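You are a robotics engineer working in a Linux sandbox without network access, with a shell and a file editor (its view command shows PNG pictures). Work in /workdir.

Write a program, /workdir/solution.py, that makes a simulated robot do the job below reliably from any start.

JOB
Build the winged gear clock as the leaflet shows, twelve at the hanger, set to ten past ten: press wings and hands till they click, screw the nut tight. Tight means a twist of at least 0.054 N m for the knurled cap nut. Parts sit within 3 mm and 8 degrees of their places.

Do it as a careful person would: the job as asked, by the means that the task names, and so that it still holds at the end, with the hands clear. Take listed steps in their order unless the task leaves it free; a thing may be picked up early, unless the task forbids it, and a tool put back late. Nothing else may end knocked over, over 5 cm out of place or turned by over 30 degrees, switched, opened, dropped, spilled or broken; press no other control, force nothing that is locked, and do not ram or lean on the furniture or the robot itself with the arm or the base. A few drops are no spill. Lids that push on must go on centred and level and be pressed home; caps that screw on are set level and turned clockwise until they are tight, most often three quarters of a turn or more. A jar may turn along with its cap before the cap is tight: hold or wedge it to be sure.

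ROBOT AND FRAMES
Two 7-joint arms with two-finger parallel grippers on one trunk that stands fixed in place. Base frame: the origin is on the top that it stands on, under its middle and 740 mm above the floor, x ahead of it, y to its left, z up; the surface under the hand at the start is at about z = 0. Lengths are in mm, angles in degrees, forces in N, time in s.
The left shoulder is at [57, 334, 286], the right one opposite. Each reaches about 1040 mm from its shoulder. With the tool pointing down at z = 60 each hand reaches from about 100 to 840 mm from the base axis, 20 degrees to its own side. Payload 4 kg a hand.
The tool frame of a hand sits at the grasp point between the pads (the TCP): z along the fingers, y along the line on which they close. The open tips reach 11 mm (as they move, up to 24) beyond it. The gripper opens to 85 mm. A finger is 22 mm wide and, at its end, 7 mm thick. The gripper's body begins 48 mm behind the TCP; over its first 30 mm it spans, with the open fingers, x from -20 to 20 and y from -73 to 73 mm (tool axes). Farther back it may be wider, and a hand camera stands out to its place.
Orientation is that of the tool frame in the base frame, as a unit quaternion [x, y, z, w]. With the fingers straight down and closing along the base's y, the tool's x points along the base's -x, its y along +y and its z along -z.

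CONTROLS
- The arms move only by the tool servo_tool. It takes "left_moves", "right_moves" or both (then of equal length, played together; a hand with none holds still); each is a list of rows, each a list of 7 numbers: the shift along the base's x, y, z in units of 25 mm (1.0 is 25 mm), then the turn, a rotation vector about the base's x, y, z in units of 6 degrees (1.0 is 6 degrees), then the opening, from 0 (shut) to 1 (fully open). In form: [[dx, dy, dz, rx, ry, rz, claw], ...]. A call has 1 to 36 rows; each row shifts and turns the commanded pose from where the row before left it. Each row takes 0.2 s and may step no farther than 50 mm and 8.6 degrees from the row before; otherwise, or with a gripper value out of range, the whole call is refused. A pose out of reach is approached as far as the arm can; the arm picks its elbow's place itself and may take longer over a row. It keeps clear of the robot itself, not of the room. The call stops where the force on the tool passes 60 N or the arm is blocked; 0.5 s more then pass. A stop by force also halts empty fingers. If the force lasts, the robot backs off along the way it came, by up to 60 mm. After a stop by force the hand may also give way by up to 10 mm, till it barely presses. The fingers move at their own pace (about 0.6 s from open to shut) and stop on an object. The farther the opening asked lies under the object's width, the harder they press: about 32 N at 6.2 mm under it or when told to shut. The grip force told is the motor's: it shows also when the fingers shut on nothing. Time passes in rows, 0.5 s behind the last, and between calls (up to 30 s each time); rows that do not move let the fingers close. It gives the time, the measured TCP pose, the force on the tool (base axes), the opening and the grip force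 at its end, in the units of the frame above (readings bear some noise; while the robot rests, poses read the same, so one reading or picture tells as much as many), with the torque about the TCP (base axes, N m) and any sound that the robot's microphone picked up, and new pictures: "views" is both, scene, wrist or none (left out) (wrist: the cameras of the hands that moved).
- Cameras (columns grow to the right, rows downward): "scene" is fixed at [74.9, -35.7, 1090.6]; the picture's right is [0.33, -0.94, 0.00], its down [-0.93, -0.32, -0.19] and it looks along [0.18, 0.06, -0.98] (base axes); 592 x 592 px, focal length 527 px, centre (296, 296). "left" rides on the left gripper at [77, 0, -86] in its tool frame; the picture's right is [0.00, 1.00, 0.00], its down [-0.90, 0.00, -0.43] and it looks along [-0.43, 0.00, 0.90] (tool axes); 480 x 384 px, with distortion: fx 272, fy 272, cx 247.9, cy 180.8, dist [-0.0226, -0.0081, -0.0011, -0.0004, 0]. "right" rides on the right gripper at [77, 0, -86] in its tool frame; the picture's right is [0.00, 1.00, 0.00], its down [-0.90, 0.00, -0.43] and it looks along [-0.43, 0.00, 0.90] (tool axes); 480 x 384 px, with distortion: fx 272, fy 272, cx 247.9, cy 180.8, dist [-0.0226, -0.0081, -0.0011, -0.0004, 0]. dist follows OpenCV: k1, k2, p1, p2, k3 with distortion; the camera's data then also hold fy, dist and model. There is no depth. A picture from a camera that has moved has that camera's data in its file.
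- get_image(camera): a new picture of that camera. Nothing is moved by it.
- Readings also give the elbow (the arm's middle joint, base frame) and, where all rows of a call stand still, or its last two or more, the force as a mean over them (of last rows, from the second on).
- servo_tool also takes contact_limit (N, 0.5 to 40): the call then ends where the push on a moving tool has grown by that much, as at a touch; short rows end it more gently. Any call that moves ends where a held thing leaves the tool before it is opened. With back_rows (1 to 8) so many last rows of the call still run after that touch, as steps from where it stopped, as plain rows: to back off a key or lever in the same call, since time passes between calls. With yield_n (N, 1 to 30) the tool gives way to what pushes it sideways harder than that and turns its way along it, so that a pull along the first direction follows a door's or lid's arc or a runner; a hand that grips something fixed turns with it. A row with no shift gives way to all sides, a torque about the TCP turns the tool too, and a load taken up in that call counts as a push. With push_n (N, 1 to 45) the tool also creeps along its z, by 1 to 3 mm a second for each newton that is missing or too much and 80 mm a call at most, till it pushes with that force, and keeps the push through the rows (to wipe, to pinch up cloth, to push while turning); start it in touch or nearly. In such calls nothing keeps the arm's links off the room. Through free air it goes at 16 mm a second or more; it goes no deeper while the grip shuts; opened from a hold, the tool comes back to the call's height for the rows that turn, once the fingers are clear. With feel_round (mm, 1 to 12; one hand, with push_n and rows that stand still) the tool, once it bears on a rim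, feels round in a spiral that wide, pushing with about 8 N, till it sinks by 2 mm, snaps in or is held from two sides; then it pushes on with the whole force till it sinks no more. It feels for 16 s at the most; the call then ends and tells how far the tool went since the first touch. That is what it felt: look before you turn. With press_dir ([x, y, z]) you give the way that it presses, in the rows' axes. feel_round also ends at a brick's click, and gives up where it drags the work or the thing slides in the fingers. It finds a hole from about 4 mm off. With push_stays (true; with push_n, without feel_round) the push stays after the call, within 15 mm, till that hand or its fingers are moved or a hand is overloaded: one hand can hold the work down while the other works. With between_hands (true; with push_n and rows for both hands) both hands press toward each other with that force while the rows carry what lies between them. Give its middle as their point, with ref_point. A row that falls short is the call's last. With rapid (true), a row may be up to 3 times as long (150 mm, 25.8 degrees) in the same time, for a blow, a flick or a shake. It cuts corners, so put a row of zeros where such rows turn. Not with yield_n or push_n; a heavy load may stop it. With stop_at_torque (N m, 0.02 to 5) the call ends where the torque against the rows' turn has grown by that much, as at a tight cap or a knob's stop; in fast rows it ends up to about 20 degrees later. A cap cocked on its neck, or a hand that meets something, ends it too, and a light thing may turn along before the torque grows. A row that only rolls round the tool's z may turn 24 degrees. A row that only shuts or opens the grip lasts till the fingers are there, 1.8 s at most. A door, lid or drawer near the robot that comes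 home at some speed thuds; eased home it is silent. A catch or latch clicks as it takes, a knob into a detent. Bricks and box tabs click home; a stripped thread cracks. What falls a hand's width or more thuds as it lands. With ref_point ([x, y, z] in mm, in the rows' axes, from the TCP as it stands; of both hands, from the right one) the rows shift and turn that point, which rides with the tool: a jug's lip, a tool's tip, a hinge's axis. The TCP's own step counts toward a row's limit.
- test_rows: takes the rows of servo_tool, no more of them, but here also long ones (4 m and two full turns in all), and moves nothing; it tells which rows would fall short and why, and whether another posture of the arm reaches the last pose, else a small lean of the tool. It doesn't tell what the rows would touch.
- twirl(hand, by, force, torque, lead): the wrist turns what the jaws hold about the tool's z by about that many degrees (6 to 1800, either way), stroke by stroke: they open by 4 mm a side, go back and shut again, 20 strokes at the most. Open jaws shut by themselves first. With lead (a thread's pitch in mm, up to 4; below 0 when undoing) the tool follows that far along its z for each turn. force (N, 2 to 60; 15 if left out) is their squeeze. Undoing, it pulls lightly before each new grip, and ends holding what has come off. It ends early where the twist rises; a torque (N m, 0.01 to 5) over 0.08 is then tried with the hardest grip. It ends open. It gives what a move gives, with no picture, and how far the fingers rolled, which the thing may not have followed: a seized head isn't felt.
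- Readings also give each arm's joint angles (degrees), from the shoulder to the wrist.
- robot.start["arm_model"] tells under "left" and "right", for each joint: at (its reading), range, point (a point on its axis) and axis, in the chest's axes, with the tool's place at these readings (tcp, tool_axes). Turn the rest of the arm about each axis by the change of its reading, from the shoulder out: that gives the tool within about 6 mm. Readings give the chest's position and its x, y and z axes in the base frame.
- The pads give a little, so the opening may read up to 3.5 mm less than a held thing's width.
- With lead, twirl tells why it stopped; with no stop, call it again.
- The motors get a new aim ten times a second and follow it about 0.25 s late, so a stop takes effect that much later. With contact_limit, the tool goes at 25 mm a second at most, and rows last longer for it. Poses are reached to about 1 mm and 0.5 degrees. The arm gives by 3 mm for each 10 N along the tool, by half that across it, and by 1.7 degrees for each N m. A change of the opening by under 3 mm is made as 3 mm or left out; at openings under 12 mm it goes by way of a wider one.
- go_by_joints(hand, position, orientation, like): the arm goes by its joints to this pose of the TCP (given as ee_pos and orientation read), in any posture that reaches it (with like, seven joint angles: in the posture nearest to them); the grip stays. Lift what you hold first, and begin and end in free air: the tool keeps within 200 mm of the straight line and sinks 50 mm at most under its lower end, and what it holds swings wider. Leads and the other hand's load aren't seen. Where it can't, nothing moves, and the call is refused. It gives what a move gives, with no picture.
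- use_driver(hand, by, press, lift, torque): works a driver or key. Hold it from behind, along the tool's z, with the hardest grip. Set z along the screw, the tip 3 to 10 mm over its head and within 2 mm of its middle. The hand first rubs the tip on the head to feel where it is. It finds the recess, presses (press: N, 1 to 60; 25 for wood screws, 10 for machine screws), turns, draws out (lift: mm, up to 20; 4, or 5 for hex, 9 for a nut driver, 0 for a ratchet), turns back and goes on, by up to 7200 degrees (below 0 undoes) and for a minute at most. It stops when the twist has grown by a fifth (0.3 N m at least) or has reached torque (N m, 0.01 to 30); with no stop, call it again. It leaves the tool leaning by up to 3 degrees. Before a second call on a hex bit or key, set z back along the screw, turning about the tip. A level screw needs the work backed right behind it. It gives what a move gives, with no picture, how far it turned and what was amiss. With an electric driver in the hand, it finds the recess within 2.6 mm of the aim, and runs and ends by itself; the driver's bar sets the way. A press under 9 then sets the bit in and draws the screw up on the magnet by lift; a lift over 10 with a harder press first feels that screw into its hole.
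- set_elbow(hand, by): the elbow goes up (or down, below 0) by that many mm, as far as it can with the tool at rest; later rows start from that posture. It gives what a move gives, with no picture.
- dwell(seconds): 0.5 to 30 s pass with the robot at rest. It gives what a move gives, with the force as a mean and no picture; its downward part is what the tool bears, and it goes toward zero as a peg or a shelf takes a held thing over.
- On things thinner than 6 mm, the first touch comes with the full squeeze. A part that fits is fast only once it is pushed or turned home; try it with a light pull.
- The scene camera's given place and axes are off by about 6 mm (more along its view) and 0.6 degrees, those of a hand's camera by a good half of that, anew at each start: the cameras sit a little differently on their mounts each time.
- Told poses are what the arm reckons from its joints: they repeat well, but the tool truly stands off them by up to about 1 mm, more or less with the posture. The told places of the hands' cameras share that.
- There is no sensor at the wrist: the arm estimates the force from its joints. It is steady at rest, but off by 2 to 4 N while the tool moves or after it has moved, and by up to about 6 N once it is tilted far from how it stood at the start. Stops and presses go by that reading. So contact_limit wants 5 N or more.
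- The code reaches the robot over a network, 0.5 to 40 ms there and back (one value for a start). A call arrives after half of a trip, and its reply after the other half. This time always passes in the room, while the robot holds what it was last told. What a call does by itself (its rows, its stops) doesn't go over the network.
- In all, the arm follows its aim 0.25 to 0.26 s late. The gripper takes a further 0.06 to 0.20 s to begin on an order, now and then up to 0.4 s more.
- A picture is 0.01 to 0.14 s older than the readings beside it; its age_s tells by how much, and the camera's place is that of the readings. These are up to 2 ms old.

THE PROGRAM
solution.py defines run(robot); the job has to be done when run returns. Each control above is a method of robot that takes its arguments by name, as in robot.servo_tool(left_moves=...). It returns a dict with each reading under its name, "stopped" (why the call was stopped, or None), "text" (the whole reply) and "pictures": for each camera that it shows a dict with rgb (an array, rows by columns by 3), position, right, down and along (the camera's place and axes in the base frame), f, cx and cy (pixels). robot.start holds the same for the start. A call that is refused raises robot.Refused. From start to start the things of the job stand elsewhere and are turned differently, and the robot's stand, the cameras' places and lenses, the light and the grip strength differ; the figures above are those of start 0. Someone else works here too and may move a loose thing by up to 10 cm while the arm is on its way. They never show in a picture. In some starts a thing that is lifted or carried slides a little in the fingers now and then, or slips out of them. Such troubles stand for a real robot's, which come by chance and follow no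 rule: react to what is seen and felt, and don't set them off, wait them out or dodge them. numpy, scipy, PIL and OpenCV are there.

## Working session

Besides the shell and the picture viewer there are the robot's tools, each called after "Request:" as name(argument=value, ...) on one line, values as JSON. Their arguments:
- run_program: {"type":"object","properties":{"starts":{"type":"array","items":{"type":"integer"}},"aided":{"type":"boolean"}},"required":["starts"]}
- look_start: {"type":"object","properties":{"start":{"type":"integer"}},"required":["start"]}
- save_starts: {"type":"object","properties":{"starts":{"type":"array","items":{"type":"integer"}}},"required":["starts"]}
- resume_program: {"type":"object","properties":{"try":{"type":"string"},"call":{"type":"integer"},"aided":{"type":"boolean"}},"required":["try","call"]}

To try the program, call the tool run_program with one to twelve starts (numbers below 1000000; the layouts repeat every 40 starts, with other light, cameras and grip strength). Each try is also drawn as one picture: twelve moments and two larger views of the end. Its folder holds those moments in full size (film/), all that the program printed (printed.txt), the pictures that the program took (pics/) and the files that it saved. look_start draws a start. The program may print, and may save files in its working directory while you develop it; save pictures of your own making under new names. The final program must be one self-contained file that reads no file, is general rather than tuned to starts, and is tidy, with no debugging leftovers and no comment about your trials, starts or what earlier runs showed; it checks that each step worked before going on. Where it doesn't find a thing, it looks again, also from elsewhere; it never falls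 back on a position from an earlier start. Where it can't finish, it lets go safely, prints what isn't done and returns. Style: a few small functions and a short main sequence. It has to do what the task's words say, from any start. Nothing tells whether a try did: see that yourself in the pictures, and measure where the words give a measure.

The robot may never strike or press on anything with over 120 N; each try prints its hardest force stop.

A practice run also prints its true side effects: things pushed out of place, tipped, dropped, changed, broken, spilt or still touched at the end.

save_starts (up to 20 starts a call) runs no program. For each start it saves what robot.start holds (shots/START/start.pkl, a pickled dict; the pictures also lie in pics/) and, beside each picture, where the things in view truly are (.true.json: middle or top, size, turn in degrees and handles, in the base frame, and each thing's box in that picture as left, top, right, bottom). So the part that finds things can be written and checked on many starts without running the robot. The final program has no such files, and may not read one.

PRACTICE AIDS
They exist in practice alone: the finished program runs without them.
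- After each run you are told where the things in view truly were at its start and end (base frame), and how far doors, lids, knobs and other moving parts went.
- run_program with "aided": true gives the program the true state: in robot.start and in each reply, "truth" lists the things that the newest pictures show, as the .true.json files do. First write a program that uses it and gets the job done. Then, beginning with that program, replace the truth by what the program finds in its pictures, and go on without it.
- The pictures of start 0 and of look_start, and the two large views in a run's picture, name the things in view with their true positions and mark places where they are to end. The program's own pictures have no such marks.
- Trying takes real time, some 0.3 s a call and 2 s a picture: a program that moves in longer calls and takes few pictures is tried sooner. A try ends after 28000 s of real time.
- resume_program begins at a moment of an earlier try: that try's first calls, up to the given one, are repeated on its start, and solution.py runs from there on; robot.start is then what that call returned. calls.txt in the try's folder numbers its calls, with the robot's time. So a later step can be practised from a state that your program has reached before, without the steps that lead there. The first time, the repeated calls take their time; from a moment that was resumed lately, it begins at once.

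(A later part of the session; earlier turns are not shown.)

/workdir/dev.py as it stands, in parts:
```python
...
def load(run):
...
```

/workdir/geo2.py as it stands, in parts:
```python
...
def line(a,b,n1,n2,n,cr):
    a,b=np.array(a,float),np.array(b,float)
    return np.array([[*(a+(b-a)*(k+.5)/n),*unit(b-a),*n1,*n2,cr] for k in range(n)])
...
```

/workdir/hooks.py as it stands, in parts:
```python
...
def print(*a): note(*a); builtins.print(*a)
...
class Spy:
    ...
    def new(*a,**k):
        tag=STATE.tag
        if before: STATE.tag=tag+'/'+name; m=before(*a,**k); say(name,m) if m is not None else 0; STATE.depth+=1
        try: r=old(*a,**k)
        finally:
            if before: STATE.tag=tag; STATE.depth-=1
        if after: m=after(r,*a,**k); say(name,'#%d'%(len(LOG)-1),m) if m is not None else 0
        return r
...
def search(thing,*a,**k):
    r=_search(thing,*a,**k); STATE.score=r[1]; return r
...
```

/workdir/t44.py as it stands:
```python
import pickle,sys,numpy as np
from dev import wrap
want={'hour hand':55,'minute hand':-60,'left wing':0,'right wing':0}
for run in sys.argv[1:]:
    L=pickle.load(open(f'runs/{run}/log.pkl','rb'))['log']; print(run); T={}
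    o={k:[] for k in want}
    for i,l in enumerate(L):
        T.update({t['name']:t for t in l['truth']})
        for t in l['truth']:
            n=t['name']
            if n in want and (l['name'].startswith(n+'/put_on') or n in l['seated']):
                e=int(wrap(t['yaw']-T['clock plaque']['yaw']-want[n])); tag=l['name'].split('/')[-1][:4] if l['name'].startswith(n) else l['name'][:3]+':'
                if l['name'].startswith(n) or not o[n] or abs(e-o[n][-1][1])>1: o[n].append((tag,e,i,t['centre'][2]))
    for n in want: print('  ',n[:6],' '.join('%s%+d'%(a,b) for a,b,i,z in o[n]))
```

```bash
cd /workdir; sed -n '/=========== numeral/,/=========== right wing/p' runs/018_start14/log.txt | grep -v "recognise\|plan #" | cut -c1-170 | head -120
```

```text
 257   543  install =========== numeral ring
 257   543   take 
 261   555     travel #55 left JOINTS [ -5.2  -0.2  31.6 140.9   0.5  39.3   6.5] off 1.4 at [224.5 450.4 153.6] elbow [61.0, 336.0, 706.9]
 265   560     see_ring #57 0.41 err [-0.1  0.5  1.2] t1/0 y-1
 265   560    confirm #57 left 0.00 [195.9 433.5  14.2] tilt 1 err [-0.1  0.5  1.2] t1/0 y-1
 271   577    move #58 {'contact_limit': 8}  off [-0.5 -0.4  0.4] F [0.8 0.3 3.1]
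 272   578    move #58 shut 18.7
 273   579   put_on 
 276   584     travel #58 left JOINTS [ 55.   17.7  28.6 133.5 -21.2  24.2  20.7] off 1.0 at [335.8 159.4 111.4] elbow [140.0, 226.2, 686.1]
 277   584     fit_held #59 0.12 hub [-4.6  0.3 24.8] turned [-2.  -2.6 11.5] w 17.2 | on seat [ 6.4 15.  62.9] -12.0 err [ 3.9 -3.6  7.5] t3/16 y3
 284   593     see_plaque #61 0.43 [343.5  44.   -0. ] 80.1 MOVED err [-1.4  0.6] 0
 287   600     fit_held #62 0.11 hub [-4.8 -0.5 24.7] turned [-1.  -3.6 15.9] w 17.2 | on seat [ 1.6  4.5 65.2] -4.2 err [0.4 1.2 5.7] t2/14 y-1
 287   600     see_plaque #62 0.43 [343.1  43.6  -0.2] 80.0  err [-1.8  0.1] -0
 288   602     move #62 {'contact_limit': 8}  off [ 0.  -0.3  1.2] F [-0.2  1.7 -1. ]
 289   605     move #62 {'contact_limit': 8}  off [-0.3 -1.   1. ] F [-0.9  0.6  2.9]
 290   605     fit_held #63 0.17 hub [-5.4 -0.1 24.3] turned [-2.1 -3.5 12.6] w 17.2 | on seat [-2.6 -2.7 13.5] 3.0 err [ 1.3 -0.3  6.8] t2/5 y-0
 290   605     see_plaque #63 0.36 [343.2  43.8  -0.1] 79.3  err [-1.6  0.5] -1
 291   606     move #63 {'contact_limit': 8}  off [ 0.1 -1.2  0.9] F [-0.6  0.7  2.5]
 292   607     move #63 {'contact_limit': 8}  off [ 0.1 -1.2  0.9] F [-0.7  0.2  1.9]
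 293   609    move #63 {'contact_limit': 11} touch off [-0.8 -0.8  6. ] F [-1.2  1.1  3.5]
 294   611    move #63 {'contact_limit': 11} touch off [0.2 0.1 5.9] F [-1.3  1.   3.9]
 295   613    move #63 {'contact_limit': 11} touch off [ 0.1 -0.5  6.1] F [-0.8 -0.4  2.4]
 296   614    move #63 {'contact_limit': 11} touch off [0.5 0.  6.1] F [-1.5 -0.8  2.5]
 297   616    move #63 {'contact_limit': 11} touch off [0.3 0.2 6.1] F [-0.6  0.8  2.8]
 298   618    move #63 {'contact_limit': 11} touch off [ 0.1 -0.1  6.1] F [-1.5  0.9  3.4]
 299   620    move #63 {'contact_limit': 11} touch off [-0.3  0.3  6.1] F [-1.3 -0.6  1.7]
 300   621    move #63 {'contact_limit': 11} touch off [-0.1 -0.   6.2] F [ 0.3 -0.4  1.6]
 301   623    move #63 {'contact_limit': 11} touch off [-1.  -0.1  6.2] F [-0.4  1.3  3. ]
 302   625    move #63 {'contact_limit': 11} touch off [ 0.2 -1.   6.4] F [-3.6 -1.2  2.6]
 303   626    move #63 {'contact_limit': 11} touch off [1.1 0.1 6.2] F [-0.5  0.5  1.2]
 304   628    move #63 {'contact_limit': 11} touch off [0.4 0.8 6.4] F [ 0.3 -1.2  2. ]
 305   630    move #63 {'contact_limit': 11} touch off [0.5 0.9 6.3] F [0.8 2.6 1.6]
 306   632    move #63 {'contact_limit': 11} touch off [-0.8  1.3  6.3] F [1.1 3.9 3.4]
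 307   633    move #63 {'contact_limit': 11} touch off [-1.8  0.3  6.1] F [0.5 3.9 2.6]
 308   635    move #63 {'contact_limit': 11} touch off [-0.9 -1.4  6.3] F [-3.5  3.7  4.4]
 310   637     move #63 LAG [ 2.6 -1.   0.3] ["left joints allow a turn about the tool's z of: [250.0, -240.0]"]
 312   638     fit_held #64 0.26 hub [-5.3 -0.  24.4] turned [-0.1 -3.  11.7] w 16.8 | on seat [ 6.3 14.9 61.6] -11.8 err [-0.1  0.5  3. ] t3/3 y-0
 312   638     see_plaque #64 0.46 [344.   42.8   0. ] 79.9  err [-0.9  0.4] -0
 313   640     move #64 {'contact_limit': 8}  off [-0.2  0.1 -0.5] F [0.  1.  0.1]
 314   642     move #64 {'contact_limit': 8}  off [-0.2  0.5 -0.9] F [-0.7 -0.7  2.1]
 315   642     fit_held #65 0.25 hub [-5.1  0.3 24.5] turned [-1.6 -2.2  9.7] w 16.8 | on seat [-0.7 -1.5 11.1] 1.5 err [ 1.4 -0.9  4.6] t2/2 y1
 315   642     see_plaque #65 0.34 [343.8  42.7   0.2] 80.2  err [-1.1  0.2] 0
 316   644     move #65 {'contact_limit': 8}  off [-0.1  0.3 -0.6] F [0.7 0.2 1.7]
 317   644     move #65 {'contact_limit': 8}  off [-0.3  0.5 -0.8] F [0.6 0.4 1.6]
 318   647    move #65 {'contact_limit': 11} touch off [0.3 0.1 5.8] F [ 0.5 -0.4  1.6]
 319   648    move #65 {'contact_limit': 11} touch off [-0.4  0.3  5.6] F [1.4 0.5 1.1]
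 320   650    move #65 {'contact_limit': 11} touch off [-0.2 -0.5  5.6] F [-1.   0.2  3.7]
 321   652    move #65 {'contact_limit': 11} touch off [ 0.5 -0.   5.7] F [ 1.  -2.1  1.7]
 322   654    move #65 {'contact_limit': 11} touch off [-0.3  0.4  5.7] F [ 0.1 -0.1  2.2]
 323   656    move #65 {'contact_limit': 11} touch off [-0.6 -0.4  5.8] F [-0.9  1.   1.6]
 324   657    move #65 {'contact_limit': 11} touch off [0.  0.  5.7] F [-0.4  0.2  1.3]
 325   659    move #65 {'contact_limit': 11} touch off [ 0.7 -0.   5.6] F [ 0.4 -0.6  0.6]
 326   661    move #65 {'contact_limit': 11} touch off [-0.7 -0.4  5.8] F [-0.9 -0.1  0.6]
 327   662    move #65 {'contact_limit': 11} touch off [-0.3 -0.3  5.7] F [-0.9 -0.7  2.2]
 328   664    move #65 {'contact_limit': 11} touch off [0.6 0.1 5.6] F [-0.9 -0.5  2.4]
 329   666    move #65 {'contact_limit': 11} touch off [0.4 0.8 5.7] F [ 0.9 -0.4  3.3]
 330   668    move #65 {'contact_limit': 11} touch off [0.4 1.  5.7] F [2.7 1.7 2.4]
 331   670    move #65 {'contact_limit': 11} touch off [-1.3  0.8  5.5] F [-1.3  2.2  2.3]
 332   671    move #65 {'contact_limit': 11} touch off [-0.3 -0.4  5.7] F [-1.4  3.2  4.4]
 333   673    move #65 {'contact_limit': 11} touch off [-0.5 -0.7  5.6] F [-1.4  1.1  1.4]
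numeral ring: it did not go onto its pin
 333   673   set_down 
 336   679    move #65 {'contact_limit': 6} touch off [1.1 0.  2.5] F [-0.2  0.4  2.6]
 340   683   take 
 347   692     see_ring #67 0.33 err [ 0.6  0.6 -0.3] t1/0 y-1
 347   692    confirm #67 left 0.00 [193.6 -48.4   4.7] tilt 1 err [ 0.6  0.6 -0.3] t1/0 y-1
 352   703    move #68 {'contact_limit': 8}  off [-0.4  0.1 -0.2] F [0.1 0.1 2.4]
 353   704    move #68 shut 18.3
 354   705   put_on 
 357   708     fit_held #69 0.35 hub [ 1.   0.7 25.7] turned [0.3 0.2 2.7] w 18.3 | on seat [ 0.6 -5.1 61.4] -3.0 err [-0.2  0.4 -0.8] t1/1 y-1
 357   708     see_plaque #69 0.40 [343.   42.4   0.2] 80.3  err [-0.9  0.9] 0
 358   710     move #69 {'contact_limit': 8}  off [-0.4 -0.   0.1] F [ 0.6 -0.4  0.3]
 359   712     move #69 {'contact_limit': 8}  off [-0.1  0.5 -0.4] F [-0.9  1.4  2. ]
 360   712     fit_held #70 0.37 hub [ 1.1  0.6 25.1] turned [ 1.1 -1.   2.7] w 18.3 | on seat [ 0.5  0.  11. ] -0.1 err [ 0.1 -0.1 -0.3] t1/2 y-1
 360   712     see_plaque #70 0.37 [342.8  42.2   0.2] 80.3  err [-1.   0.7] 0
 361   714     move #70 {'contact_limit': 8}  off [ 0.4  0.3 -0.1] F [0.1 0.4 1.6]
 362   714     move #70 {'contact_limit': 8}  off [0.5 0.  0.1] F [0.  0.2 1.4]
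 363   717    move #70 {'contact_limit': 11}  off [ 0.8 -0.2  0.7] F [0.  0.  3.4]
 372   731    see_plaque #72 0.42 [343.   42.4   0.1] 80.3  err [-0.9  0.9] 0
 372   731    misfit #72 numeral ring 0.43 [ 0.3 -0.9 -1.6] tilt 0.6 yaw -0.1 err [-0.1  0.5 -0.9] t1/0 y-1
 372   731  install =========== left wing
 372   731   take 
 380   746    confirm #74 left 0.32 [435.  470.4  11.4] tilt 8 err [-0.1 -1.1 -0.2] t8/8 y1
 386   760    move #75 {'contact_limit': 8}  off [-0.1 -0.2  0.7] F [-1.  -0.4  3.4]
 387   762    move #75 shut 16.0
 388   762   put_on 
 392   773     fit_held #76 0.28 hub [ 0.6  0.4 23.5] turned [ 0.1 -3.9 -0.9] w 15.6 | on seat [ 0.7 -0.8 61.5] 0.9 err [-0.2  0.9 -1.4] t4/3 y0
 392   773     see_plaque #76 0.32 [343.1  42.1   0.1] 79.7  err [-0.7  0.7] -0
 393   774     move #76 {'contact_limit': 8}  off [1.3 0.1 0.6] F [ 0.6 -0.1  1.9]
 394   776     move #76 {'contact_limit': 8}  off [1.  0.4 0.2] F [ 0.  -0.8  1.4]
 395   776     fit_held #77 0.27 hub [ 0.6 -0.  23.5] turned [ 0.2 -4.  -0.8] w 15.6 | on seat [ 0.5 -1.4 13.2] -0.0 err [-1.   0.4 -1.8] t0/1 y-0
 395   776     see_plaque #77 0.42 [342.6  41.6   0.8] 79.8  err [-1.3  0.2] -0
 396   777     move #77 {'contact_limit': 8}  off [0.9 0.3 0.3] F [ 0.3 -0.1  1.3]
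 397   778     move #77 {'contact_limit': 8}  off [1.  0.3 0.2] F [ 0.3 -0.2  1.3]
 398   780    move #77 {'contact_limit': 11}  off [ 0.8 -0.3  1.3] F [-0.1 -0.6  5.9]
 408   795    see_plaque #79 0.31 [342.9  42.3   0.4] 80.2  err [-1.   0.9] 0
 408   795    misfit #79 left wing 0.30 [-2.4  0.3  9.1] tilt 21.4 yaw -0.1 err [-1.4  0.6  2.3] t21/21 y-1
left wing: it is not on its seat
 410   798   take 
 425   828    confirm #83 left 0.31 [299.7 -76.5  20.4] tilt 22 err [-0.6  0.9  0.6] t22/21 y1
 431   850    move #84 {'contact_limit': 8}  off [-0.3  0.7  0. ] F [-0.7  0.3  3. ]
 432   851    move #84 shut 16.0
 433   852   put_on 
 436   854     fit_held #85 0.27 hub [ 0.9  0.5 23.7] turned [-1.6 -0.7  1.1] w 16.0 | on seat [-0.7  0.7 60.9] -1.4 err [-0.8  0.9 -0.2] t2/4 y2
 436   854     see_plaque #85 0.36 [342.8  42.2   0.3] 80.4  err [-1.1  0.7] 0
 437   856     move #85 {'contact_limit': 8}  off [-0.7 -0.  -0.2] F [-0.2 -1.5  1.2]
 438   858     move #85 {'contact_limit': 8}  off [-0.7  0.5 -0.2] F [ 0.3 -0.3  2.6]
 439   858     fit_held #86 0.26 hub [ 0.4 -0.3 23.3] turned [-0.8 -0.7  1.8] w 16.0 | on seat [ 1.   0.3 13.1] -0.8 err [-0.7  2.1  0.2] t1/5 y1
 439   858     see_plaque #86 0.35 [343.   42.    0.1] 80.4  err [-0.9  0.5] 0
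 440   859     move #86 {'contact_limit': 8}  off [ 0.1 -0.2  0.6] F [-0.5 -0.1  0.8]
 441   860     move #86 {'contact_limit': 8}  off [-0.4  0.6 -0.4] F [-0.7  0.   1.2]
 442   862    move #86 {'contact_limit': 11}  off [-0.3 -0.3  3.7] F [-0.8  0.6  8.8]
 443   863    move #86 {'contact_limit': 11}  off [-0.2  0.2  3.6] F [-1.   2.1  8.6]
 444   865    move #86 {'contact_limit': 11}  off [-1.1  0.5  0.4] F [-0.6  0.   1.9]
 454   878    see_plaque #88 0.32 [342.9  42.4   0.3] 80.5  err [-1.   0.9] 1
 454   878    misfit #88 left wing 0.40 [0.8 0.3 0.7] tilt 6.0 yaw 2.9 err [-0.1  1.2 -0.7] t6/6 y1
 454   878    turn_true 
 458   889     move #88 {'contact_limit': 8}  off [ 0.5 -0.1  0.3] F [ 0.2 -0.2  2.7]
 459   890     move #88 shut 16.0
 470   904    see_plaque #90 0.30 [342.6  42.7   0.2] 80.3  err [-1.3  1.2] 0
```

```bash
cd /workdir; sed -n '/=========== cap nut/,$p' runs/018_start27/log.txt | grep -v "recognise\|plan #" | cut -c1-170 | head -80; sed -n '/=========== right wing/,/=========== black/p' runs/018_start3/log.txt | grep -v "recognise\|plan #" | cut -c1-170 | head -32
```

```text
 607  1119  install =========== cap nut
 607  1119   take 
 619  1142    confirm #117 right 0.54 [ 476.3 -647.6    7.3] tilt 0 err [-0.8  0.4  0.3] t0/0 y0
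 625  1152    move #118 {'contact_limit': 8}  off [-0.3  0.4  0.2] F [-1.1 -0.6  0.9]
 626  1153    move #118 shut 18.1
 627  1154   set_down 
 631  1164    move #118 {'contact_limit': 6} touch off [-0.7  0.1  6.9] F [-1.6 -2.2  2. ]
 635  1168   take 
 655  1204    confirm #122 left 0.51 [370.1 -89.8   7.6] tilt 0 err [0.1 0.2 0.6] t0/0 y0
 661  1221    move #123 {'contact_limit': 8}  off [-0.6  0.1  0.3] F [0.2 0.3 0.6]
 662  1222    move #123 shut 18.1
 663  1223   put_on 
 666  1226     fit_held #124 0.23 hub [ 2.5 -0.5 20.8] turned [-0.1 -0.3  0.7] w 18.1 | on seat [-2.1 -1.5 17.8] -0.7 err [ 0.2 -2.1  5.9] t0/1 y0
 666  1226     see_plaque #124 0.40 [ 250.3 -238.5    0.3] 75.2  err [-0.4  0.8] 0
 667  1227     move #124 {'contact_limit': 8}  off [-0.1  0.3  0.1] F [ 0.2 -1.4 -0.1]
 668  1228     move #124 {'contact_limit': 8}  off [ 0.2 -0.1  0.3] F [ 0.3 -1.   0.3]
 669  1228     fit_held #125 0.20 hub [ 3.  -0.2 21.2] turned [  0.1   0.8 -10.2] w 18.1 | on seat [-0.7 -0.   9.4] 10.7 err [ 0.1 -3.1  5.7] t1/1 y-0
 669  1228     see_plaque #125 0.40 [ 250.5 -238.5    0.1] 75.1  err [-0.2  0.8] 0
 670  1230     move #125 {'contact_limit': 8}  off [-0.2  0.3  0. ] F [ 0.8  0.2 -0.2]
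 671  1230     move #125 {'contact_limit': 8}  off [-0.2  0.4 -0.2] F [ 0.8  0.2 -0.3]
 672  1232    move #125 {'contact_limit': 11} touch off [ 0.3 -0.  10.7] F [0.7 0.1 0.9]
 673  1234    move #125 {'contact_limit': 11} touch off [-0.2  0.5 10.8] F [0.6 0.5 0.6]
 674  1236    move #125 {'contact_limit': 11} touch off [ 0.4  0.  10.7] F [-0.3  0.4  0.6]
 675  1238    move #125 {'contact_limit': 11} touch off [-0.2 -0.8 10.4] F [-0.7 -0.6  0.5]
 676  1240    move #125 {'contact_limit': 11} touch off [-0.   0.7 10.4] F [-0.5 -1.   0.5]
 677  1242    move #125 {'contact_limit': 11} touch off [-0.1 -0.1 10.4] F [-0.4 -0.6  0.8]
 678  1245    move #125 {'contact_limit': 11} touch off [ 0.5  0.4 10.6] F [-0.9 -0.8  0.3]
 679  1247    move #125 {'contact_limit': 11} touch off [-0.5 -0.8 10.6] F [-1.4 -0.7  0.3]
 680  1249    move #125 {'contact_limit': 11} touch off [ 0.4  1.  10.4] F [-0.8 -1.2  1.1]
 681  1251    move #125 {'contact_limit': 11} touch off [-0.4 -0.7 10.5] F [-0.7 -1.2  1.6]
 682  1253    move #125 {'contact_limit': 11} touch off [ 0.2 -0.  10.4] F [ 0.  -0.3  1.9]
 683  1255    move #125 {'contact_limit': 11} touch off [-0.3 -0.  10.4] F [ 0.1 -0.6  1. ]
 684  1257    move #125 {'contact_limit': 11} touch off [-0.1 -0.  10.5] F [ 0.2 -0.4  0.4]
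 685  1259    move #125 {'contact_limit': 11} touch off [ 1.1 -0.3  7.5] F [ 1.  -1.5  1.4]
 686  1261    move #125 {'contact_limit': 11} touch off [-0.6  0.5  7.5] F [ 0.7 -1.   1.3]
 687  1263    move #125 {'contact_limit': 11} touch off [-2.3 -0.3  7.5] F [-1.9 -1.8  1.2]
 689  1265     move #125 LAG [ 2.4  1.  -0.1] ["left joints allow a turn about the tool's z of: [190.0, -220.0]"]
 691  1266     fit_held #126 0.25 hub [ 2.9 -0.1 21.2] turned [-0.1  1.  -2.6] w 18.1 | on seat [-3.1 -1.1 17. ] 2.5 err [ 0.8 -2.7  6. ] t1/1 y0
 691  1266     see_plaque #126 0.35 [ 253.2 -237.4    0. ] 75.4  err [-0.5 -0.1] -1
 692  1268     move #126 {'contact_limit': 8}  off [ 0.  -0.8 -0.5] F [-0.8 -0.6  0.7]
 693  1268     move #126 {'contact_limit': 8}  off [-0.7 -0.4  0.2] F [ 0.1 -0.1  1.2]
 694  1268     fit_held #127 0.24 hub [ 2.7 -0.4 20.9] turned [-0.1  0.7 -2.4] w 18.1 | on seat [-0.1  0.5  9.9] 0.3 err [ 0.7 -2.4  5.9] t1/0 y0
 694  1268     see_plaque #127 0.35 [ 253.1 -237.2    0.2] 75.4  err [-0.6  0.1] -1
 695  1270     move #127 {'contact_limit': 8}  off [-0.4 -0.4  0.3] F [-0.1 -0.2  1.2]
 696  1270     move #127 {'contact_limit': 8}  off [-0.4 -0.4  0.4] F [ 0.  -0.3  1.2]
 697  1272    move #127 {'contact_limit': 11} touch off [-0.5 -0.9 10.8] F [-0.2 -0.1  1.6]
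 698  1275    move #127 {'contact_limit': 11} touch off [ 0.3  0.3 10.8] F [0.9 0.  0.6]
 699  1277    move #127 {'contact_limit': 11} touch off [-0.1 -0.8 10.7] F [ 0.6 -0.5  0.6]
 700  1279    move #127 {'contact_limit': 11} touch off [-0.   0.4 10.6] F [ 0.9 -0.5 -0.1]
 701  1281    move #127 {'contact_limit': 11} touch off [ 0.1  0.3 10.9] F [ 0.9 -0.6  0.8]
 702  1283    move #127 {'contact_limit': 11} touch off [-0.1 -0.3 10.8] F [ 0.4 -1.1  1.4]
 703  1285    move #127 {'contact_limit': 11} touch off [-0.1 -0.3 10.7] F [ 0.3 -1.1  1.7]
 704  1287    move #127 {'contact_limit': 11} touch off [ 0.4  0.8 10.9] F [ 0.2 -0.6  1.2]
 705  1289    move #127 {'contact_limit': 11} touch off [ 0.3 -0.4 10.9] F [ 1.  -0.5  1.1]
 706  1291    move #127 {'contact_limit': 11} touch off [ 0.   0.1 10.9] F [ 0.9 -0.2  1.7]
 707  1293    move #127 {'contact_limit': 11} touch off [-0.9 -0.1 10.9] F [ 0.9 -0.3  0.7]
 708  1295    move #127 {'contact_limit': 11} touch off [-0.1  0.3 10.7] F [ 1.2 -0.8  0.4]
 709  1297    move #127 {'contact_limit': 11} touch off [ 0.8 -0.  10.8] F [ 0.9 -0.4  1.1]
 710  1299    move #127 {'contact_limit': 11} touch off [-1.  -0.4 10.7] F [ 0.4 -0.5  1.2]
 711  1301    move #127 {'contact_limit': 11} touch off [ 0.2 -0.4  7.8] F [-1.1 -1.5  1.9]
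 712  1303    move #127 {'contact_limit': 11} touch off [-1.4 -0.7  7.9] F [-3.5 -2.7  2.4]
cap nut: it did not go onto its pin
 712  1303   set_down 
 715  1308    move #127 {'contact_limit': 6} touch off [ 1.   0.7 13.9] F [-1.1  1.2  1.8]
 719  1312   take 
 735  1342    confirm #131 left 0.53 [321.5   9.7  15.6] tilt 0 err [-0.5 -0.3  0.6] t0/0 y0
 741  1351    move #132 {'contact_limit': 8}  off [ 0.1  0.7 -0.9] F [0.  0.1 0.1]
 742  1352    move #132 shut 18.1
 743  1353   put_on 
 746  1356     fit_held #133 0.30 hub [ 0.6 -0.4 19.7] turned [0.1 2.4 2.9] w 18.1 | on seat [-0.2 -1.2 18.2] -2.8 err [0.1 0.5 0.4] t2/0 y0
 746  1356     see_plaque #133 0.34 [ 255.5 -235.8    0.2] 75.1  err [-1.2  0.5] 0
 747  1357     move #133 {'contact_limit': 8}  off [0.2 0.9 0.4] F [ 0.2 -1.3 -1. ]
 748  1358     move #133 {'contact_limit': 8}  off [ 0.4  0.1 -0.3] F [ 0.9 -0.4 -0.6]
 749  1358     fit_held #134 0.28 hub [ 0.8 -0.4 20.1] turned [-0.1  2.6  1.4] w 18.1 | on seat [ 0.1 -0.4  8.8] 1.6 err [-0.   0.2 -0. ] t0/3 y0
 749  1358     see_plaque #134 0.37 [ 255.6 -236.     0.2] 75.0  err [-1.1  0.3] 0
 750  1360     move #134 {'contact_limit': 8}  off [ 0.3  0.  -0.5] F [ 0.8 -0.5 -0.5]
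 751  1360     move #134 {'contact_limit': 8}  off [ 0.3  0.  -0.5] F [ 0.8 -0.5 -0.4]
 752  1363    move #134 {'contact_limit': 11}  off [0.5 0.3 2.2] F [-0.6  1.6  4.6]
 761  1375    see_plaque #136 0.39 [ 255.5 -236.3    0.1] 75.2  err [-0.2 -0. ] 0
 761  1375    misfit #136 cap nut 0.42 [-0.2 -0.4  1.4] tilt 2.1 yaw -11.8 err [-0.2 -0.4  1.5] t2/0 y-0
 424   859  install =========== right wing
 424   859   take 
 432   875    confirm #89 left 0.34 [474.5 -21.9  13.2] tilt 1 err [ 0.2 -1.4 -0.4] t1/0 y-0
 438   890    move #90 {'contact_limit': 8}  off [ 0.1  0.1 -0.2] F [0.6 0.  0.1]
 439   891    move #90 shut 16.0
 440   892   put_on 
 444   901     fit_held #91 0.25 hub [-7.9 -0.4 24.1] turned [ 0.1  0.2 -0.8] w 16.0 | on seat [ 0.7  1.3 61.2] 1.1 err [ 0.4  0.9 -0.3] t0/1 y-0
 444   901     see_plaque #91 0.28 [ 278.4 -234.3   -0.2] -99.5  err [ 0.2 -0.8] -0
 445   902     move #91 {'contact_limit': 8}  off [ 1.1 -0.5 -0.3] F [ 1.5 -1.1 -2.9]
 446   904     move #91 {'contact_limit': 8}  off [ 1.1 -0.5 -0. ] F [-0.3 -0.5 -2.5]
 447   904     fit_held #92 0.21 hub [-8.3 -1.5 23.9] turned [0.1 0.5 0.6] w 16.0 | on seat [-0.3  2.1 13.1] -1.5 err [ 1.2  1.2 -0.8] t1/1 y-2
 447   904     see_plaque #92 0.51 [ 279.8 -233.7   -0.1] -99.8  err [ 1.7 -0.2] -1
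 448   905     move #92 {'contact_limit': 8}  off [ 0.9 -0.8 -0. ] F [ 0.  -0.4 -2.4]
 449   906     move #92 {'contact_limit': 8}  off [ 1.  -0.6 -0.1] F [ 0.  -0.3 -2.4]
 450   908    move #92 {'contact_limit': 11}  off [ 1.3 -0.2  1.7] F [0.9 0.9 1.3]
 460   925    see_plaque #94 0.31 [ 278.6 -234.5   -0.1] -99.1  err [ 0.5 -0.9] -0
 460   925    misfit #94 right wing 0.23 None
right wing: it is not on its seat
 462   928   take 
 477   953    confirm #98 left 0.27 [ 281.4 -359.9   20.6] tilt 24 err [0.6 0.5 0.7] t24/22 y-1
 483   968    move #99 {'contact_limit': 8}  off [-0.2  0.3 -0. ] F [ 0.6  0.  -0.1]
 484   970    move #99 shut 16.0
 485   971   put_on 
 488   975     fit_held #100 0.36 hub [-3.1  0.3 23.7] turned [-0.9 -1.9  1.8] w 16.0 | on seat [ 0.9 -0.  62.5] -1.9 err [-0.  -0.  -0.6] t2/6 y-1
 488   975     see_plaque #100 0.49 [ 278.5 -234.2   -0.5] -98.9  err [ 0.4 -0.6] 0
 489   976     move #100 {'contact_limit': 8}  off [ 1.2 -0.5  0.5] F [ 0.1 -0.1 -0.6]
 490   979     move #100 {'contact_limit': 8}  off [0.4 0.1 0.2] F [-1.  -1.5 -1.2]
 491   979     fit_held #101 0.37 hub [-3.1  0.2 23.7] turned [-0.9 -1.4  1.8] w 16.0 | on seat [-0.1  0.4 13.2] 0.2 err [-0.2 -0.1 -1. ] t0/7 y-1
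 491   979     see_plaque #101 0.59 [ 278.7 -234.2   -0.3] -99.0  err [ 0.6 -0.6] -0
 492   980     move #101 {'contact_limit': 8}  off [ 0.7 -0.1  0.4] F [-1.2 -1.5 -1.6]
 493   980     move #101 {'contact_limit': 8}  off [ 0.6 -0.1  0.4] F [-1.2 -1.5 -1.5]
 494   983    move #101 {'contact_limit': 11}  off [ 0.5 -0.4  4.8] F [-1.6  1.8  5.2]
```

```bash
cd /workdir; cat > t48.py <<'EOF'
import re,sys,glob,collections
S=collections.defaultdict(list)
for f in sorted(glob.glob('runs/%s*/log.txt'%sys.argv[1])):
    st=f.split('start')[1].split('/')[0]; part=None; ctx=''
    for l in open(f):
        m=re.search(r'=========== (.*)',l)
        if m: part=m[1]; k=part.split()[-1] if 'hand' not in part else part
        m=re.search(r' (take|put_on|press|screw|set_down|turn_true|drag) $',l)
        if m:
            ctx=m[1]
            if ctx=='put_on': S[k].append([])
        m=re.search(r"'contact_limit': 11\} (touch)? off \[ *(\S+) +(\S+) +(\S+) *\] F \[ *(\S+) +(\S+) +(\S+) *\]",l)
        if m: S[k][-1].append('%s%s'%(m[4],'t' if m[1] else '/%.0f'%float(m[7])))
for k,v in S.items(): print(k,' | '.join(' '.join(a[:9])+'..%d'%len(a)*(len(a)>9) for a in v if a))
EOF
python t48.py 018
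```

```text
gear 2.5/6 | 2.7/5 | 2.2/6 | 1.6/3 | 2.8/4 | 1.6/3 | 1.2/5 | 3.8/9 | 3.2t | 2.9/8 | 1.5/6 | 2.5/8 | 0.5/4 | 1.8/5 | 3.5t | 2.8/9 | 2.7t | 3.1t | 2.8/7 | 2.8/4 | 2.7/6 | 3.4t | 2.1/7 | 2.6/7 | 3.1t | 2./9 | 1.5/3 | 2.3/9 | 2.8t | 1.8/6 | 1.3/5 | 2.3/6 | 2.9/7 | 2.2/4 | 2.5t | 2.3/4 | 2.2/4 | 2.5/5 | 2.3/5 | 3.1/8 | 3.2t | 3.1/11 | 2.6/8 | 3.2/9 | 1.8/7 | 2.2/7 | 3.4/11 | 2.3/8 | 3.7/10 | 3.4/6 | 1.8/2 | 2.3/4 | 2.8t | 3.7/6 | 3.3t | 2./9 | 3.7/10 | 3.4/12 | 3.4/12
ring 2.1/5 | 2.6/7 | 6.t 5.9t 6.1t 6.1t 6.1t 6.1t 6.1t 6.2t 6.2t..32 | 0.7/3 | 2.1/9 | 1.7/3 | 2.7/7 | 2.9/4 | 1.7/1 | 1.8/3 | 1.9/3 | 6.3t | 1.8/2 | 1.3/5
wing -0.1/1 | 0.2/-0 | 0.2/0 | 1.4/-1 | 1.3/6 | 3.7/9 3.6/9 0.4/2 | 0.3/4 | 0.5/1 | -0.6/0 | -0.1/0 | 1./-0 | -0.6/-1 | 2.2/4 | 3.7/5 4.2/7 0.2/1 | -0.2/0 | 0.6/-0 | 0.2/-2 | -0.2/1 | 2.2/5 | -0.2/0 | 1.7/1 | 4.8/5 5.8/6 2./2 | 0.7/-1 | 0.5/1 | 0.4/-1 | 3.8/4 2.7/2 0./-1
hour hand -0.2/-0 | 1./-2 | -0.3/3 | 0.1/2 | 0.5/1 | 0.2/2 | 0.2/1 | 5.5t 5.4t 5.2t 5.3t 5.t 1./1 | -0./2 | 0.1/1 | 0.3/-1 | -0.1/2
minute hand 0.5/-1 | 0.7/-0 | 1.6/3 | 1.1/4 | 0.4/0 | -0.1/2 | 0.2/2 | 0.9/1 | 0.2/1 | 0.4/2 | -0.5/-1 | 0.4/2
nut 2./5 | 2.9/8 | 1.3/5 | 2.9t | 3.1t | 2.3/7 | 10.7t 10.8t 10.7t 10.4t 10.4t 10.4t 10.6t 10.6t 10.4t..32 | 2.2/5 | 2.3/5 | 2.3/4 | 2.4t | 2.1/3 | 3.1/10
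```

```bash
cd /workdir; python t44.py 018_start11 018_start29 018_start3 018_start37 018_start14 018_start28; sed -n '/=========== hour/,/=========== minute/p' runs/018_start11/log.txt | grep "misfit\|shut\|limit': 8" | cut -c1-170;  sed -n '/=========== minute/,/=========== cap/p' runs/018_start29/log.txt | grep "misfit\|shut\|limit': 8" | cut -c1-170
```

```text
018_start11
   hour h line+4 line+1 insp+6 insp+6 insp+15 insp+15 insp-4 insp-4 insp+13 insp+13 insp+2 insp+2 pres+2 insp+2 insp+2
   minute line-5 line+0 insp+1 insp+1 pres+1 insp+1 insp+1
   left w line-2 line-2 insp-2 insp-2 pres-2 insp-2 insp-2
   right  line+2 line+2 insp+2 insp+2 pres+2 insp+2 insp+2
018_start29
   hour h line-1 line+0 insp+4 insp+4 insp-1 insp-1 pres-1 insp-1 insp-1
   minute line+0 line+0 insp+2 insp+2 insp-7 insp-7 insp-14 insp-14 insp+1 insp+1 pres+1 insp+1 insp+1
   left w line-3 line-1 insp+0 insp+0 pres+0 insp+0 insp+0
   right  line+3 line+0 insp+1 insp+1 pres+1 insp+0 insp+0
018_start3
   hour h line-1 line+0 insp+4 insp+4 insp+3 insp+3 insp+2 insp+2 pres+2 insp+2 insp+2
   minute line+1 line+0 insp-2 insp-2 pres-2 insp-2 insp-2
   left w line-2 line+1 insp+0 insp+0 pres+0 insp+0 insp+0
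   right  line+1 line+0 insp-1 insp-1 line-1 line+1 insp+1 insp+1 pres+1 insp+1 insp+1
018_start37
   hour h line+3 line+1 insp-1 insp-1 pres-1 insp-1 insp-1
   minute line+12 line+1 insp+0 insp+0 pres+0 insp-1 insp-1
   left w line+1 line-1 insp+3 insp+3 insp-2 insp-2 pres-2 insp-2 insp-2
   right  line+5 line+1 insp-2 insp-2 insp+1 insp+1 pres+1 insp+1 insp+1
018_start14
   hour h line-5 line+0 insp+2 insp+2 pres+2 insp+2 insp+2
   minute line-10 line-1 insp-1 insp-1 pres-1 insp+0 insp+0
   left w line+1 line+0 insp+1 insp+1 line-3 line-1 insp+2 insp+2 insp-2 insp-2 pres-2 insp-3 insp-3
   right  line-1 line+1 insp+0 insp+0 pres+0 insp+0 insp+0
018_start28
   hour h line-1 line+1 insp-3 insp-3 pres-3 insp-3 insp-3
   minute line+0 line+0 insp+2 insp+2 insp+1 insp+1 pres+1 insp+1 insp+1
   left w line-1 line+0 insp-1 insp-1 pres-1 insp-1 insp-1
   right  line+0 line+1 insp+0 insp+0 pres+0 insp+0 insp+0
 488   952    move #100 {'contact_limit': 8}  off [-0.3  0.5  0. ] F [-0.3  0.9  1.4]
 489   953    move #100 shut 16.8
 495   961     move #101 {'contact_limit': 8}  off [-0.3 -0.3  0.6] F [ 0.7  0.7 -2.4]
 496   962     move #101 {'contact_limit': 8}  off [-0.7 -0.3  0.7] F [-0.2  0.8 -0.6]
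 498   963     move #102 {'contact_limit': 8}  off [-0.2 -0.   0.8] F [ 1.6 -1.1 -0.3]
 499   964     move #102 {'contact_limit': 8}  off [-0.4 -0.1  0.6] F [ 1.6 -1.1 -0.4]
 510   985    misfit #104 hour hand 0.30 [ 0.3 -0.5  2.5] tilt 4.0 yaw 4.6 err [-1.3 -1.6  0.3] t4/0 y-1
 514   992     move #104 {'contact_limit': 8}  off [ 0.3 -0.9 -0.3] F [-0.5  1.3 -1.1]
 515   993     move #104 shut 16.8
 526  1010    misfit #106 hour hand 0.32 [ 0.5 -0.5  2.9] tilt 3.0 yaw 14.4 err [-0.8 -1.2  1.1] t3/0 y-0
 530  1019     move #106 {'contact_limit': 8}  off [-0.2  0.1  0.4] F [-0.2  0.3 -0.6]
 531  1020     move #106 shut 16.8
 542  1034    misfit #108 hour hand 0.29 [ 0.4 -0.3  3.1] tilt 4.6 yaw -5.0 err [-0.7 -2.2  0.8] t5/0 y-0
 546  1047     move #108 {'contact_limit': 8}  off [-0.5 -0.6  0.1] F [0.1 1.  0. ]
 547  1048     move #108 shut 16.8
 558  1066    misfit #110 hour hand 0.30 [ 0.8 -0.4  2.8] tilt 3.4 yaw 12.8 err [-1.  -1.4  1. ] t3/0 y0
 562  1073     move #110 {'contact_limit': 8}  off [-0.4 -0.3  0.2] F [0.7 1.5 0.1]
 563  1074     move #110 shut 17.6
 574  1089    misfit #112 hour hand 0.28 [ 0.8 -0.5  2.6] tilt 5.1 yaw 1.6 err [-1.5 -2.3  0.6] t5/0 y0
 590  1110    misfit #115 hour hand 0.31 [-0.1 -0.2  0.5] tilt 4.8 yaw 1.6 err [-1.1 -1.9  1. ] t5/0 y0
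 655  1235    move #132 {'contact_limit': 8}  off [ 0.   0.3 -0.8] F [-2.9 -0.2  0.3]
 656  1236    move #132 shut 14.8
 662  1245     move #133 {'contact_limit': 8}  off [0.4 0.5 0.3] F [-1.8  0.2  0.6]
 663  1246     move #133 {'contact_limit': 8}  off [ 0.8  1.  -0. ] F [-1.6 -0.4  0.6]
 665  1247     move #134 {'contact_limit': 8}  off [0.1 1.3 0.2] F [-2.1 -0.7 -0.2]
 666  1248     move #134 {'contact_limit': 8}  off [0.2 1.3 0.1] F [-2.  -0.8 -0.2]
 677  1266    misfit #136 minute hand 0.29 [ 0.4 -0.1  2.6] tilt 6.4 yaw 2.5 err [ 0.5 -0.5  1.1] t6/5 y0
 681  1275     move #136 {'contact_limit': 8}  off [ 0.4  0.1 -0.2] F [-0.3 -0.4  0.5]
 682  1276     move #136 shut 14.1
 693  1290    misfit #138 minute hand 0.26 [ 0.3 -0.1  2.6] tilt 5.7 yaw -7.0 err [ 0.3 -0.4  1. ] t6/6 y-0
 697  1301     move #138 {'contact_limit': 8}  off [ 0.4 -0.2  0.8] F [-1.  -0.8  0.2]
 698  1302     move #138 shut 4.6
 709  1316    misfit #140 minute hand 0.28 [-0.  -0.3  2.5] tilt 7.0 yaw -13.6 err [-0.1  0.   0. ] t7/5 y0
 713  1328     move #140 {'contact_limit': 8}  off [-0.3 -0.3  0.3] F [-1.1 -0.1  0.5]
 714  1329     move #140 shut 14.8
 725  1343    misfit #142 minute hand 0.25 [ 0.2 -0.1  2.5] tilt 5.5 yaw 1.4 err [ 0.3 -0.2  0.8] t5/5 y0
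 740  1368    misfit #145 minute hand 0.24 [0.3 0.1 1.2] tilt 4.8 yaw 1.8 err [0.3 0.2 0.8] t5/0 y1
```

```bash
cd /workdir; sed -n '/=========== minute/,/=========== cap/p' runs/018_start3/log.txt | grep -v "see_plaque\|fit_held" | cut -c1-190 | head -60
```

```text
 692  1306  install =========== minute hand
 692  1306   take 
 692  1306    plan #134 left lean -36 hub [11.   0.  24.1] STAGE
 700  1327     recognise #136 [ 486. -454.   12.] ['minut 0.38'] missing 0
 700  1327    confirm #136 left 0.38 [ 485.1 -454.    12.1] tilt 13 err [ 0.  -0.1  1.1] t13/12 y0
 700  1327    plan #136 NONE
 700  1327    drag 
 708  1344     move #136 shut 0.0
 709  1346     move #136 {'contact_limit': 6}  off [ 0.7 -0.1 -0.1] F [ 0.5 -0.1  1.4]
 710  1348     move #136 {'contact_limit': 15}  off [-0.4 -0.3  0.2] F [ 0.  -0.6 -0.1]
minute hand: there was no way to take it
 713  1350   take 
 713  1350    plan #136 right lean -16 hub [ 8.  -0.  22.1] STAGE
 720  1369     recognise #138 [ 478. -435.   12.] ['minut 0.17-'] missing 1
 720  1369     hunt minute hand near [ 478.1 -435.2   12.1]
 734  1400      recognise #142 [ 299. -322.   12.] ['^minut 0.13', 'minut 0.13'] missing 1
 742  1415      recognise #144 [ 311. -389.   12.] ['^minut 0.13-', 'minut 0.13-'] missing 1
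 751  1439      recognise #146 [ 481. -460.   12.] ['^minut 0.26', 'minut 0.31'] missing 0
minute hand: it lay elsewhere
 753  1442   take 
 753  1442    plan #146 NONE
 768  1470     recognise #150 [ 495. -461.   10.] ['^minut 0.27', 'minut 0.34'] missing 0
 768  1470    confirm #150 right 0.34 [ 494.6 -461.4   10.3] tilt 9 err [ 0.5 -0.5  0.3] t9/9 y0
 768  1470    plan #150 NONE
 768  1470    drag 
 772  1487     move #150 shut 0.0
 773  1489     move #150 {'contact_limit': 6} touch off [-0.7  0.7  1.4] F [ 0.3 -0.3  3.8]
 774  1491     move #150 {'contact_limit': 15}  off [-0.9  0.8 -0.1] F [-0.6 -0.9  0.5]
minute hand: there was no way to take it
 777  1494   take 
 777  1494    plan #150 right lean -16 hub [-8.   0.  24.1] seat
 793  1525     recognise #154 [ 487. -443.   10.] ['^minut 0.25', 'minut 0.34'] missing 0
 793  1525    confirm #154 right 0.34 [ 493.7 -462.8   10.6] tilt 9 err [0.5 0.2 0.6] t9/9 y-0
 793  1525    plan #154 NONE
 793  1525    drag 
 796  1537     move #154 shut 0.0
 797  1539     move #154 {'contact_limit': 6}  off [0.3 0.1 0.8] F [ 0.4 -1.5  4.7]
 798  1541     move #154 {'contact_limit': 15}  off [ 0.1 -0.1 -1. ] F [ 0.5 -1.5  2.2]
minute hand: there was no way to take it
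 801  1544   take 
 801  1544    plan #154 right lean 50 hub [-6.   0.  24.1] STAGE
 819  1594     recognise #158 [ 487. -444.   11.] ['^minut 0.35', 'minut 0.35'] missing 0
 819  1594    confirm #158 right 0.35 [ 485.3 -433.8    2.8] tilt 170 err [0.2 0.2 0.7] t170/174 y-0
 819  1594    plan #158 right lean -125 hub [-11.    0.   24.1] STAGE
 822  1603    travel #158 right JOINTS [-72.6  61.2 -36.2 138.5  45.3 -38.7  47.2] off 0.5 at [ 495.8 -426.6   76.6] elbow [163.0, -682.0, 492.1]
 825  1606    move #159 {'contact_limit': 8}  off [ 0.4  0.3 -0.2] F [-2.  -0.3  0.7]
 826  1607    move #159 shut 14.0
 827  1608   set_down 
 830  1616    move #159 {'contact_limit': 6} touch off [ 0.4 -1.1  3.2] F [0.6 0.2 2.4]
 834  1620   take 
 834  1620    plan #159 right lean -65 hub [ 8.  -0.  22.1] STAGE
 850  1649     recognise #163 [320.  -9.  53.] ['^minut 0.32', 'minut 0.40'] missing 0
 850  1649    confirm #163 right 0.40 [311.7  27.3  13. ] tilt 0 err [0.6 0.4 1. ] t0/0 y0
 850  1649    plan #163 right lean -0 hub [-0.   0.  23.1] seat
 856  1661    move #164 {'contact_limit': 8}  off [-0.5 -0.5  0. ] F [ 1.  -0.8  2.5]
 857  1662    move #164 shut 14.8
 858  1663   put_on 
 861  1671     travel #164 right JOINTS [ 59.1  15.3  43.9 140.9 -21.9  29.9 -65.8] off 0.6 at [ 278.8 -235.1  106.7] elbow [125.0, -235.1, 690.8]
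 863  1673     move #165 {'contact_limit': 8}  off [-0.1 -0.7  0. ] F [ 0.2 -1.7  1.3]
 864  1674     move #165 {'contact_limit': 8}  off [-0.1 -0.6  0.2] F [0.6 0.1 2.1]
```

```bash
cd /workdir; cat > t49.py <<'EOF'
import pickle,glob,numpy as np,collections
from dev import wrap
NAME={'brass gear':'large brass gear','black gear':'small black gear','cap nut':'knurled cap nut'}
D=collections.defaultdict(list)
for f in sorted(glob.glob('runs/01[0-9]*/log.pkl')):
    try: L=pickle.load(open(f,'rb'))['log']
    except Exception as e: continue
    for l in L:
        if l['name'].endswith('line_up') and l['width']>10:
            n=l['name'].split('/')[0]; t=[t for t in l['truth'] if t['name']==NAME.get(n,n)]
            if not t or t[0]['tilt']>8: continue
            y=l['pose'][:3,1]; a=(np.degrees(np.arctan2(y[1],y[0]))-t[0]['yaw'])%180
            D[n].append((a,l['width']))
from PIL import Image,ImageDraw
names=['hour hand','minute hand','left wing','right wing','steel gear','cap nut']
im=Image.new('RGB',(1100,170*len(names)),'white'); d=ImageDraw.Draw(im)
for i,n in enumerate(names):
    A=np.array(D[n]); w0=np.median(A[:,1]); d.text((5,170*i),'%s n=%d median %.1f'%(n,len(A),w0),fill='black')
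    for a in range(0,181,15): d.line((50+5.5*a,170*i+12,50+5.5*a,170*i+160),fill='#ddd'); d.text((45+5.5*a,170*i+155),str(a),fill='gray')
    for dw in (0,-0.5,-1): d.line((50,170*i+50-80*dw,1040,170*i+50-80*dw),fill='#ddd')
    for a,w in A: x,y=50+5.5*a,170*i+50-80*(w-w0); d.ellipse((x-2,y-2,x+2,y+2),fill='red')
im.save('v/widths.png')
for n in names[:2]: print(n,sorted((round(a),w) for a,w in D[n]))
EOF
timeout 500 python t49.py | cut -c1-2500
```

```text
hour hand [(0, 18.1), (0, 18.1), (0, 18.1), (0, 18.1), (9, 17.7), (10, 17.6), (10, 17.6), (10, 17.7), (10, 17.7), (10, 17.7), (12, 17.6), (12, 17.6), (20, 16.7), (20, 16.8), (21, 16.7), (21, 16.8), (21, 16.8), (21, 16.8), (21, 16.8), (22, 16.4), (22, 16.4), (22, 16.8), (22, 16.8), (22, 16.8), (24, 16.8), (25, 16.8), (25, 16.8), (25, 16.8), (100, 17.6), (101, 17.6), (111, 16.8), (111, 16.8), (128, 17.6), (128, 17.6), (157, 16.4), (157, 16.4), (157, 16.8), (157, 16.8), (158, 16.8), (158, 16.8), (158, 16.8), (158, 16.8), (158, 16.8), (159, 16.7), (159, 16.8), (160, 16.7), (168, 17.6), (169, 17.6), (170, 17.6), (170, 17.6), (170, 17.7), (171, 17.6), (171, 17.6), (171, 17.7), (178, 18.0), (178, 18.0)]
minute hand [(1, 14.7), (1, 14.7), (1, 14.8), (1, 14.8), (6, 14.9), (7, 14.9), (9, 14.7), (9, 14.7), (10, 14.7), (10, 14.7), (11, 14.8), (11, 14.8), (12, 14.7), (12, 14.7), (14, 14.4), (15, 14.4), (20, 14.0), (20, 14.1), (21, 14.0), (67, 14.1), (68, 14.0), (68, 14.0), (68, 14.1), (68, 14.1), (68, 14.1), (68, 14.1), (68, 14.1), (68, 14.1), (68, 14.1), (69, 14.1), (69, 14.1), (69, 14.1), (69, 14.1), (69, 14.1), (69, 14.1), (69, 14.1), (69, 14.1), (70, 14.0), (70, 14.0), (70, 14.1), (70, 14.1), (70, 14.1), (71, 14.0), (71, 14.0), (79, 14.8), (80, 14.8), (80, 14.8), (80, 14.8), (95, 14.7), (96, 14.7), (109, 14.0), (109, 14.0),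 (113, 13.9), (113, 13.9), (158, 13.9), (158, 13.9), (159, 13.9), (160, 13.9), (160, 13.9), (160, 13.9), (169, 14.7), (169, 14.7), (169, 14.8), (170, 14.8), (170, 14.8), (170, 14.8), (170, 14.9), (170, 14.9), (172, 14.7), (172, 14.7), (179, 14.8), (179, 14.8)]
```

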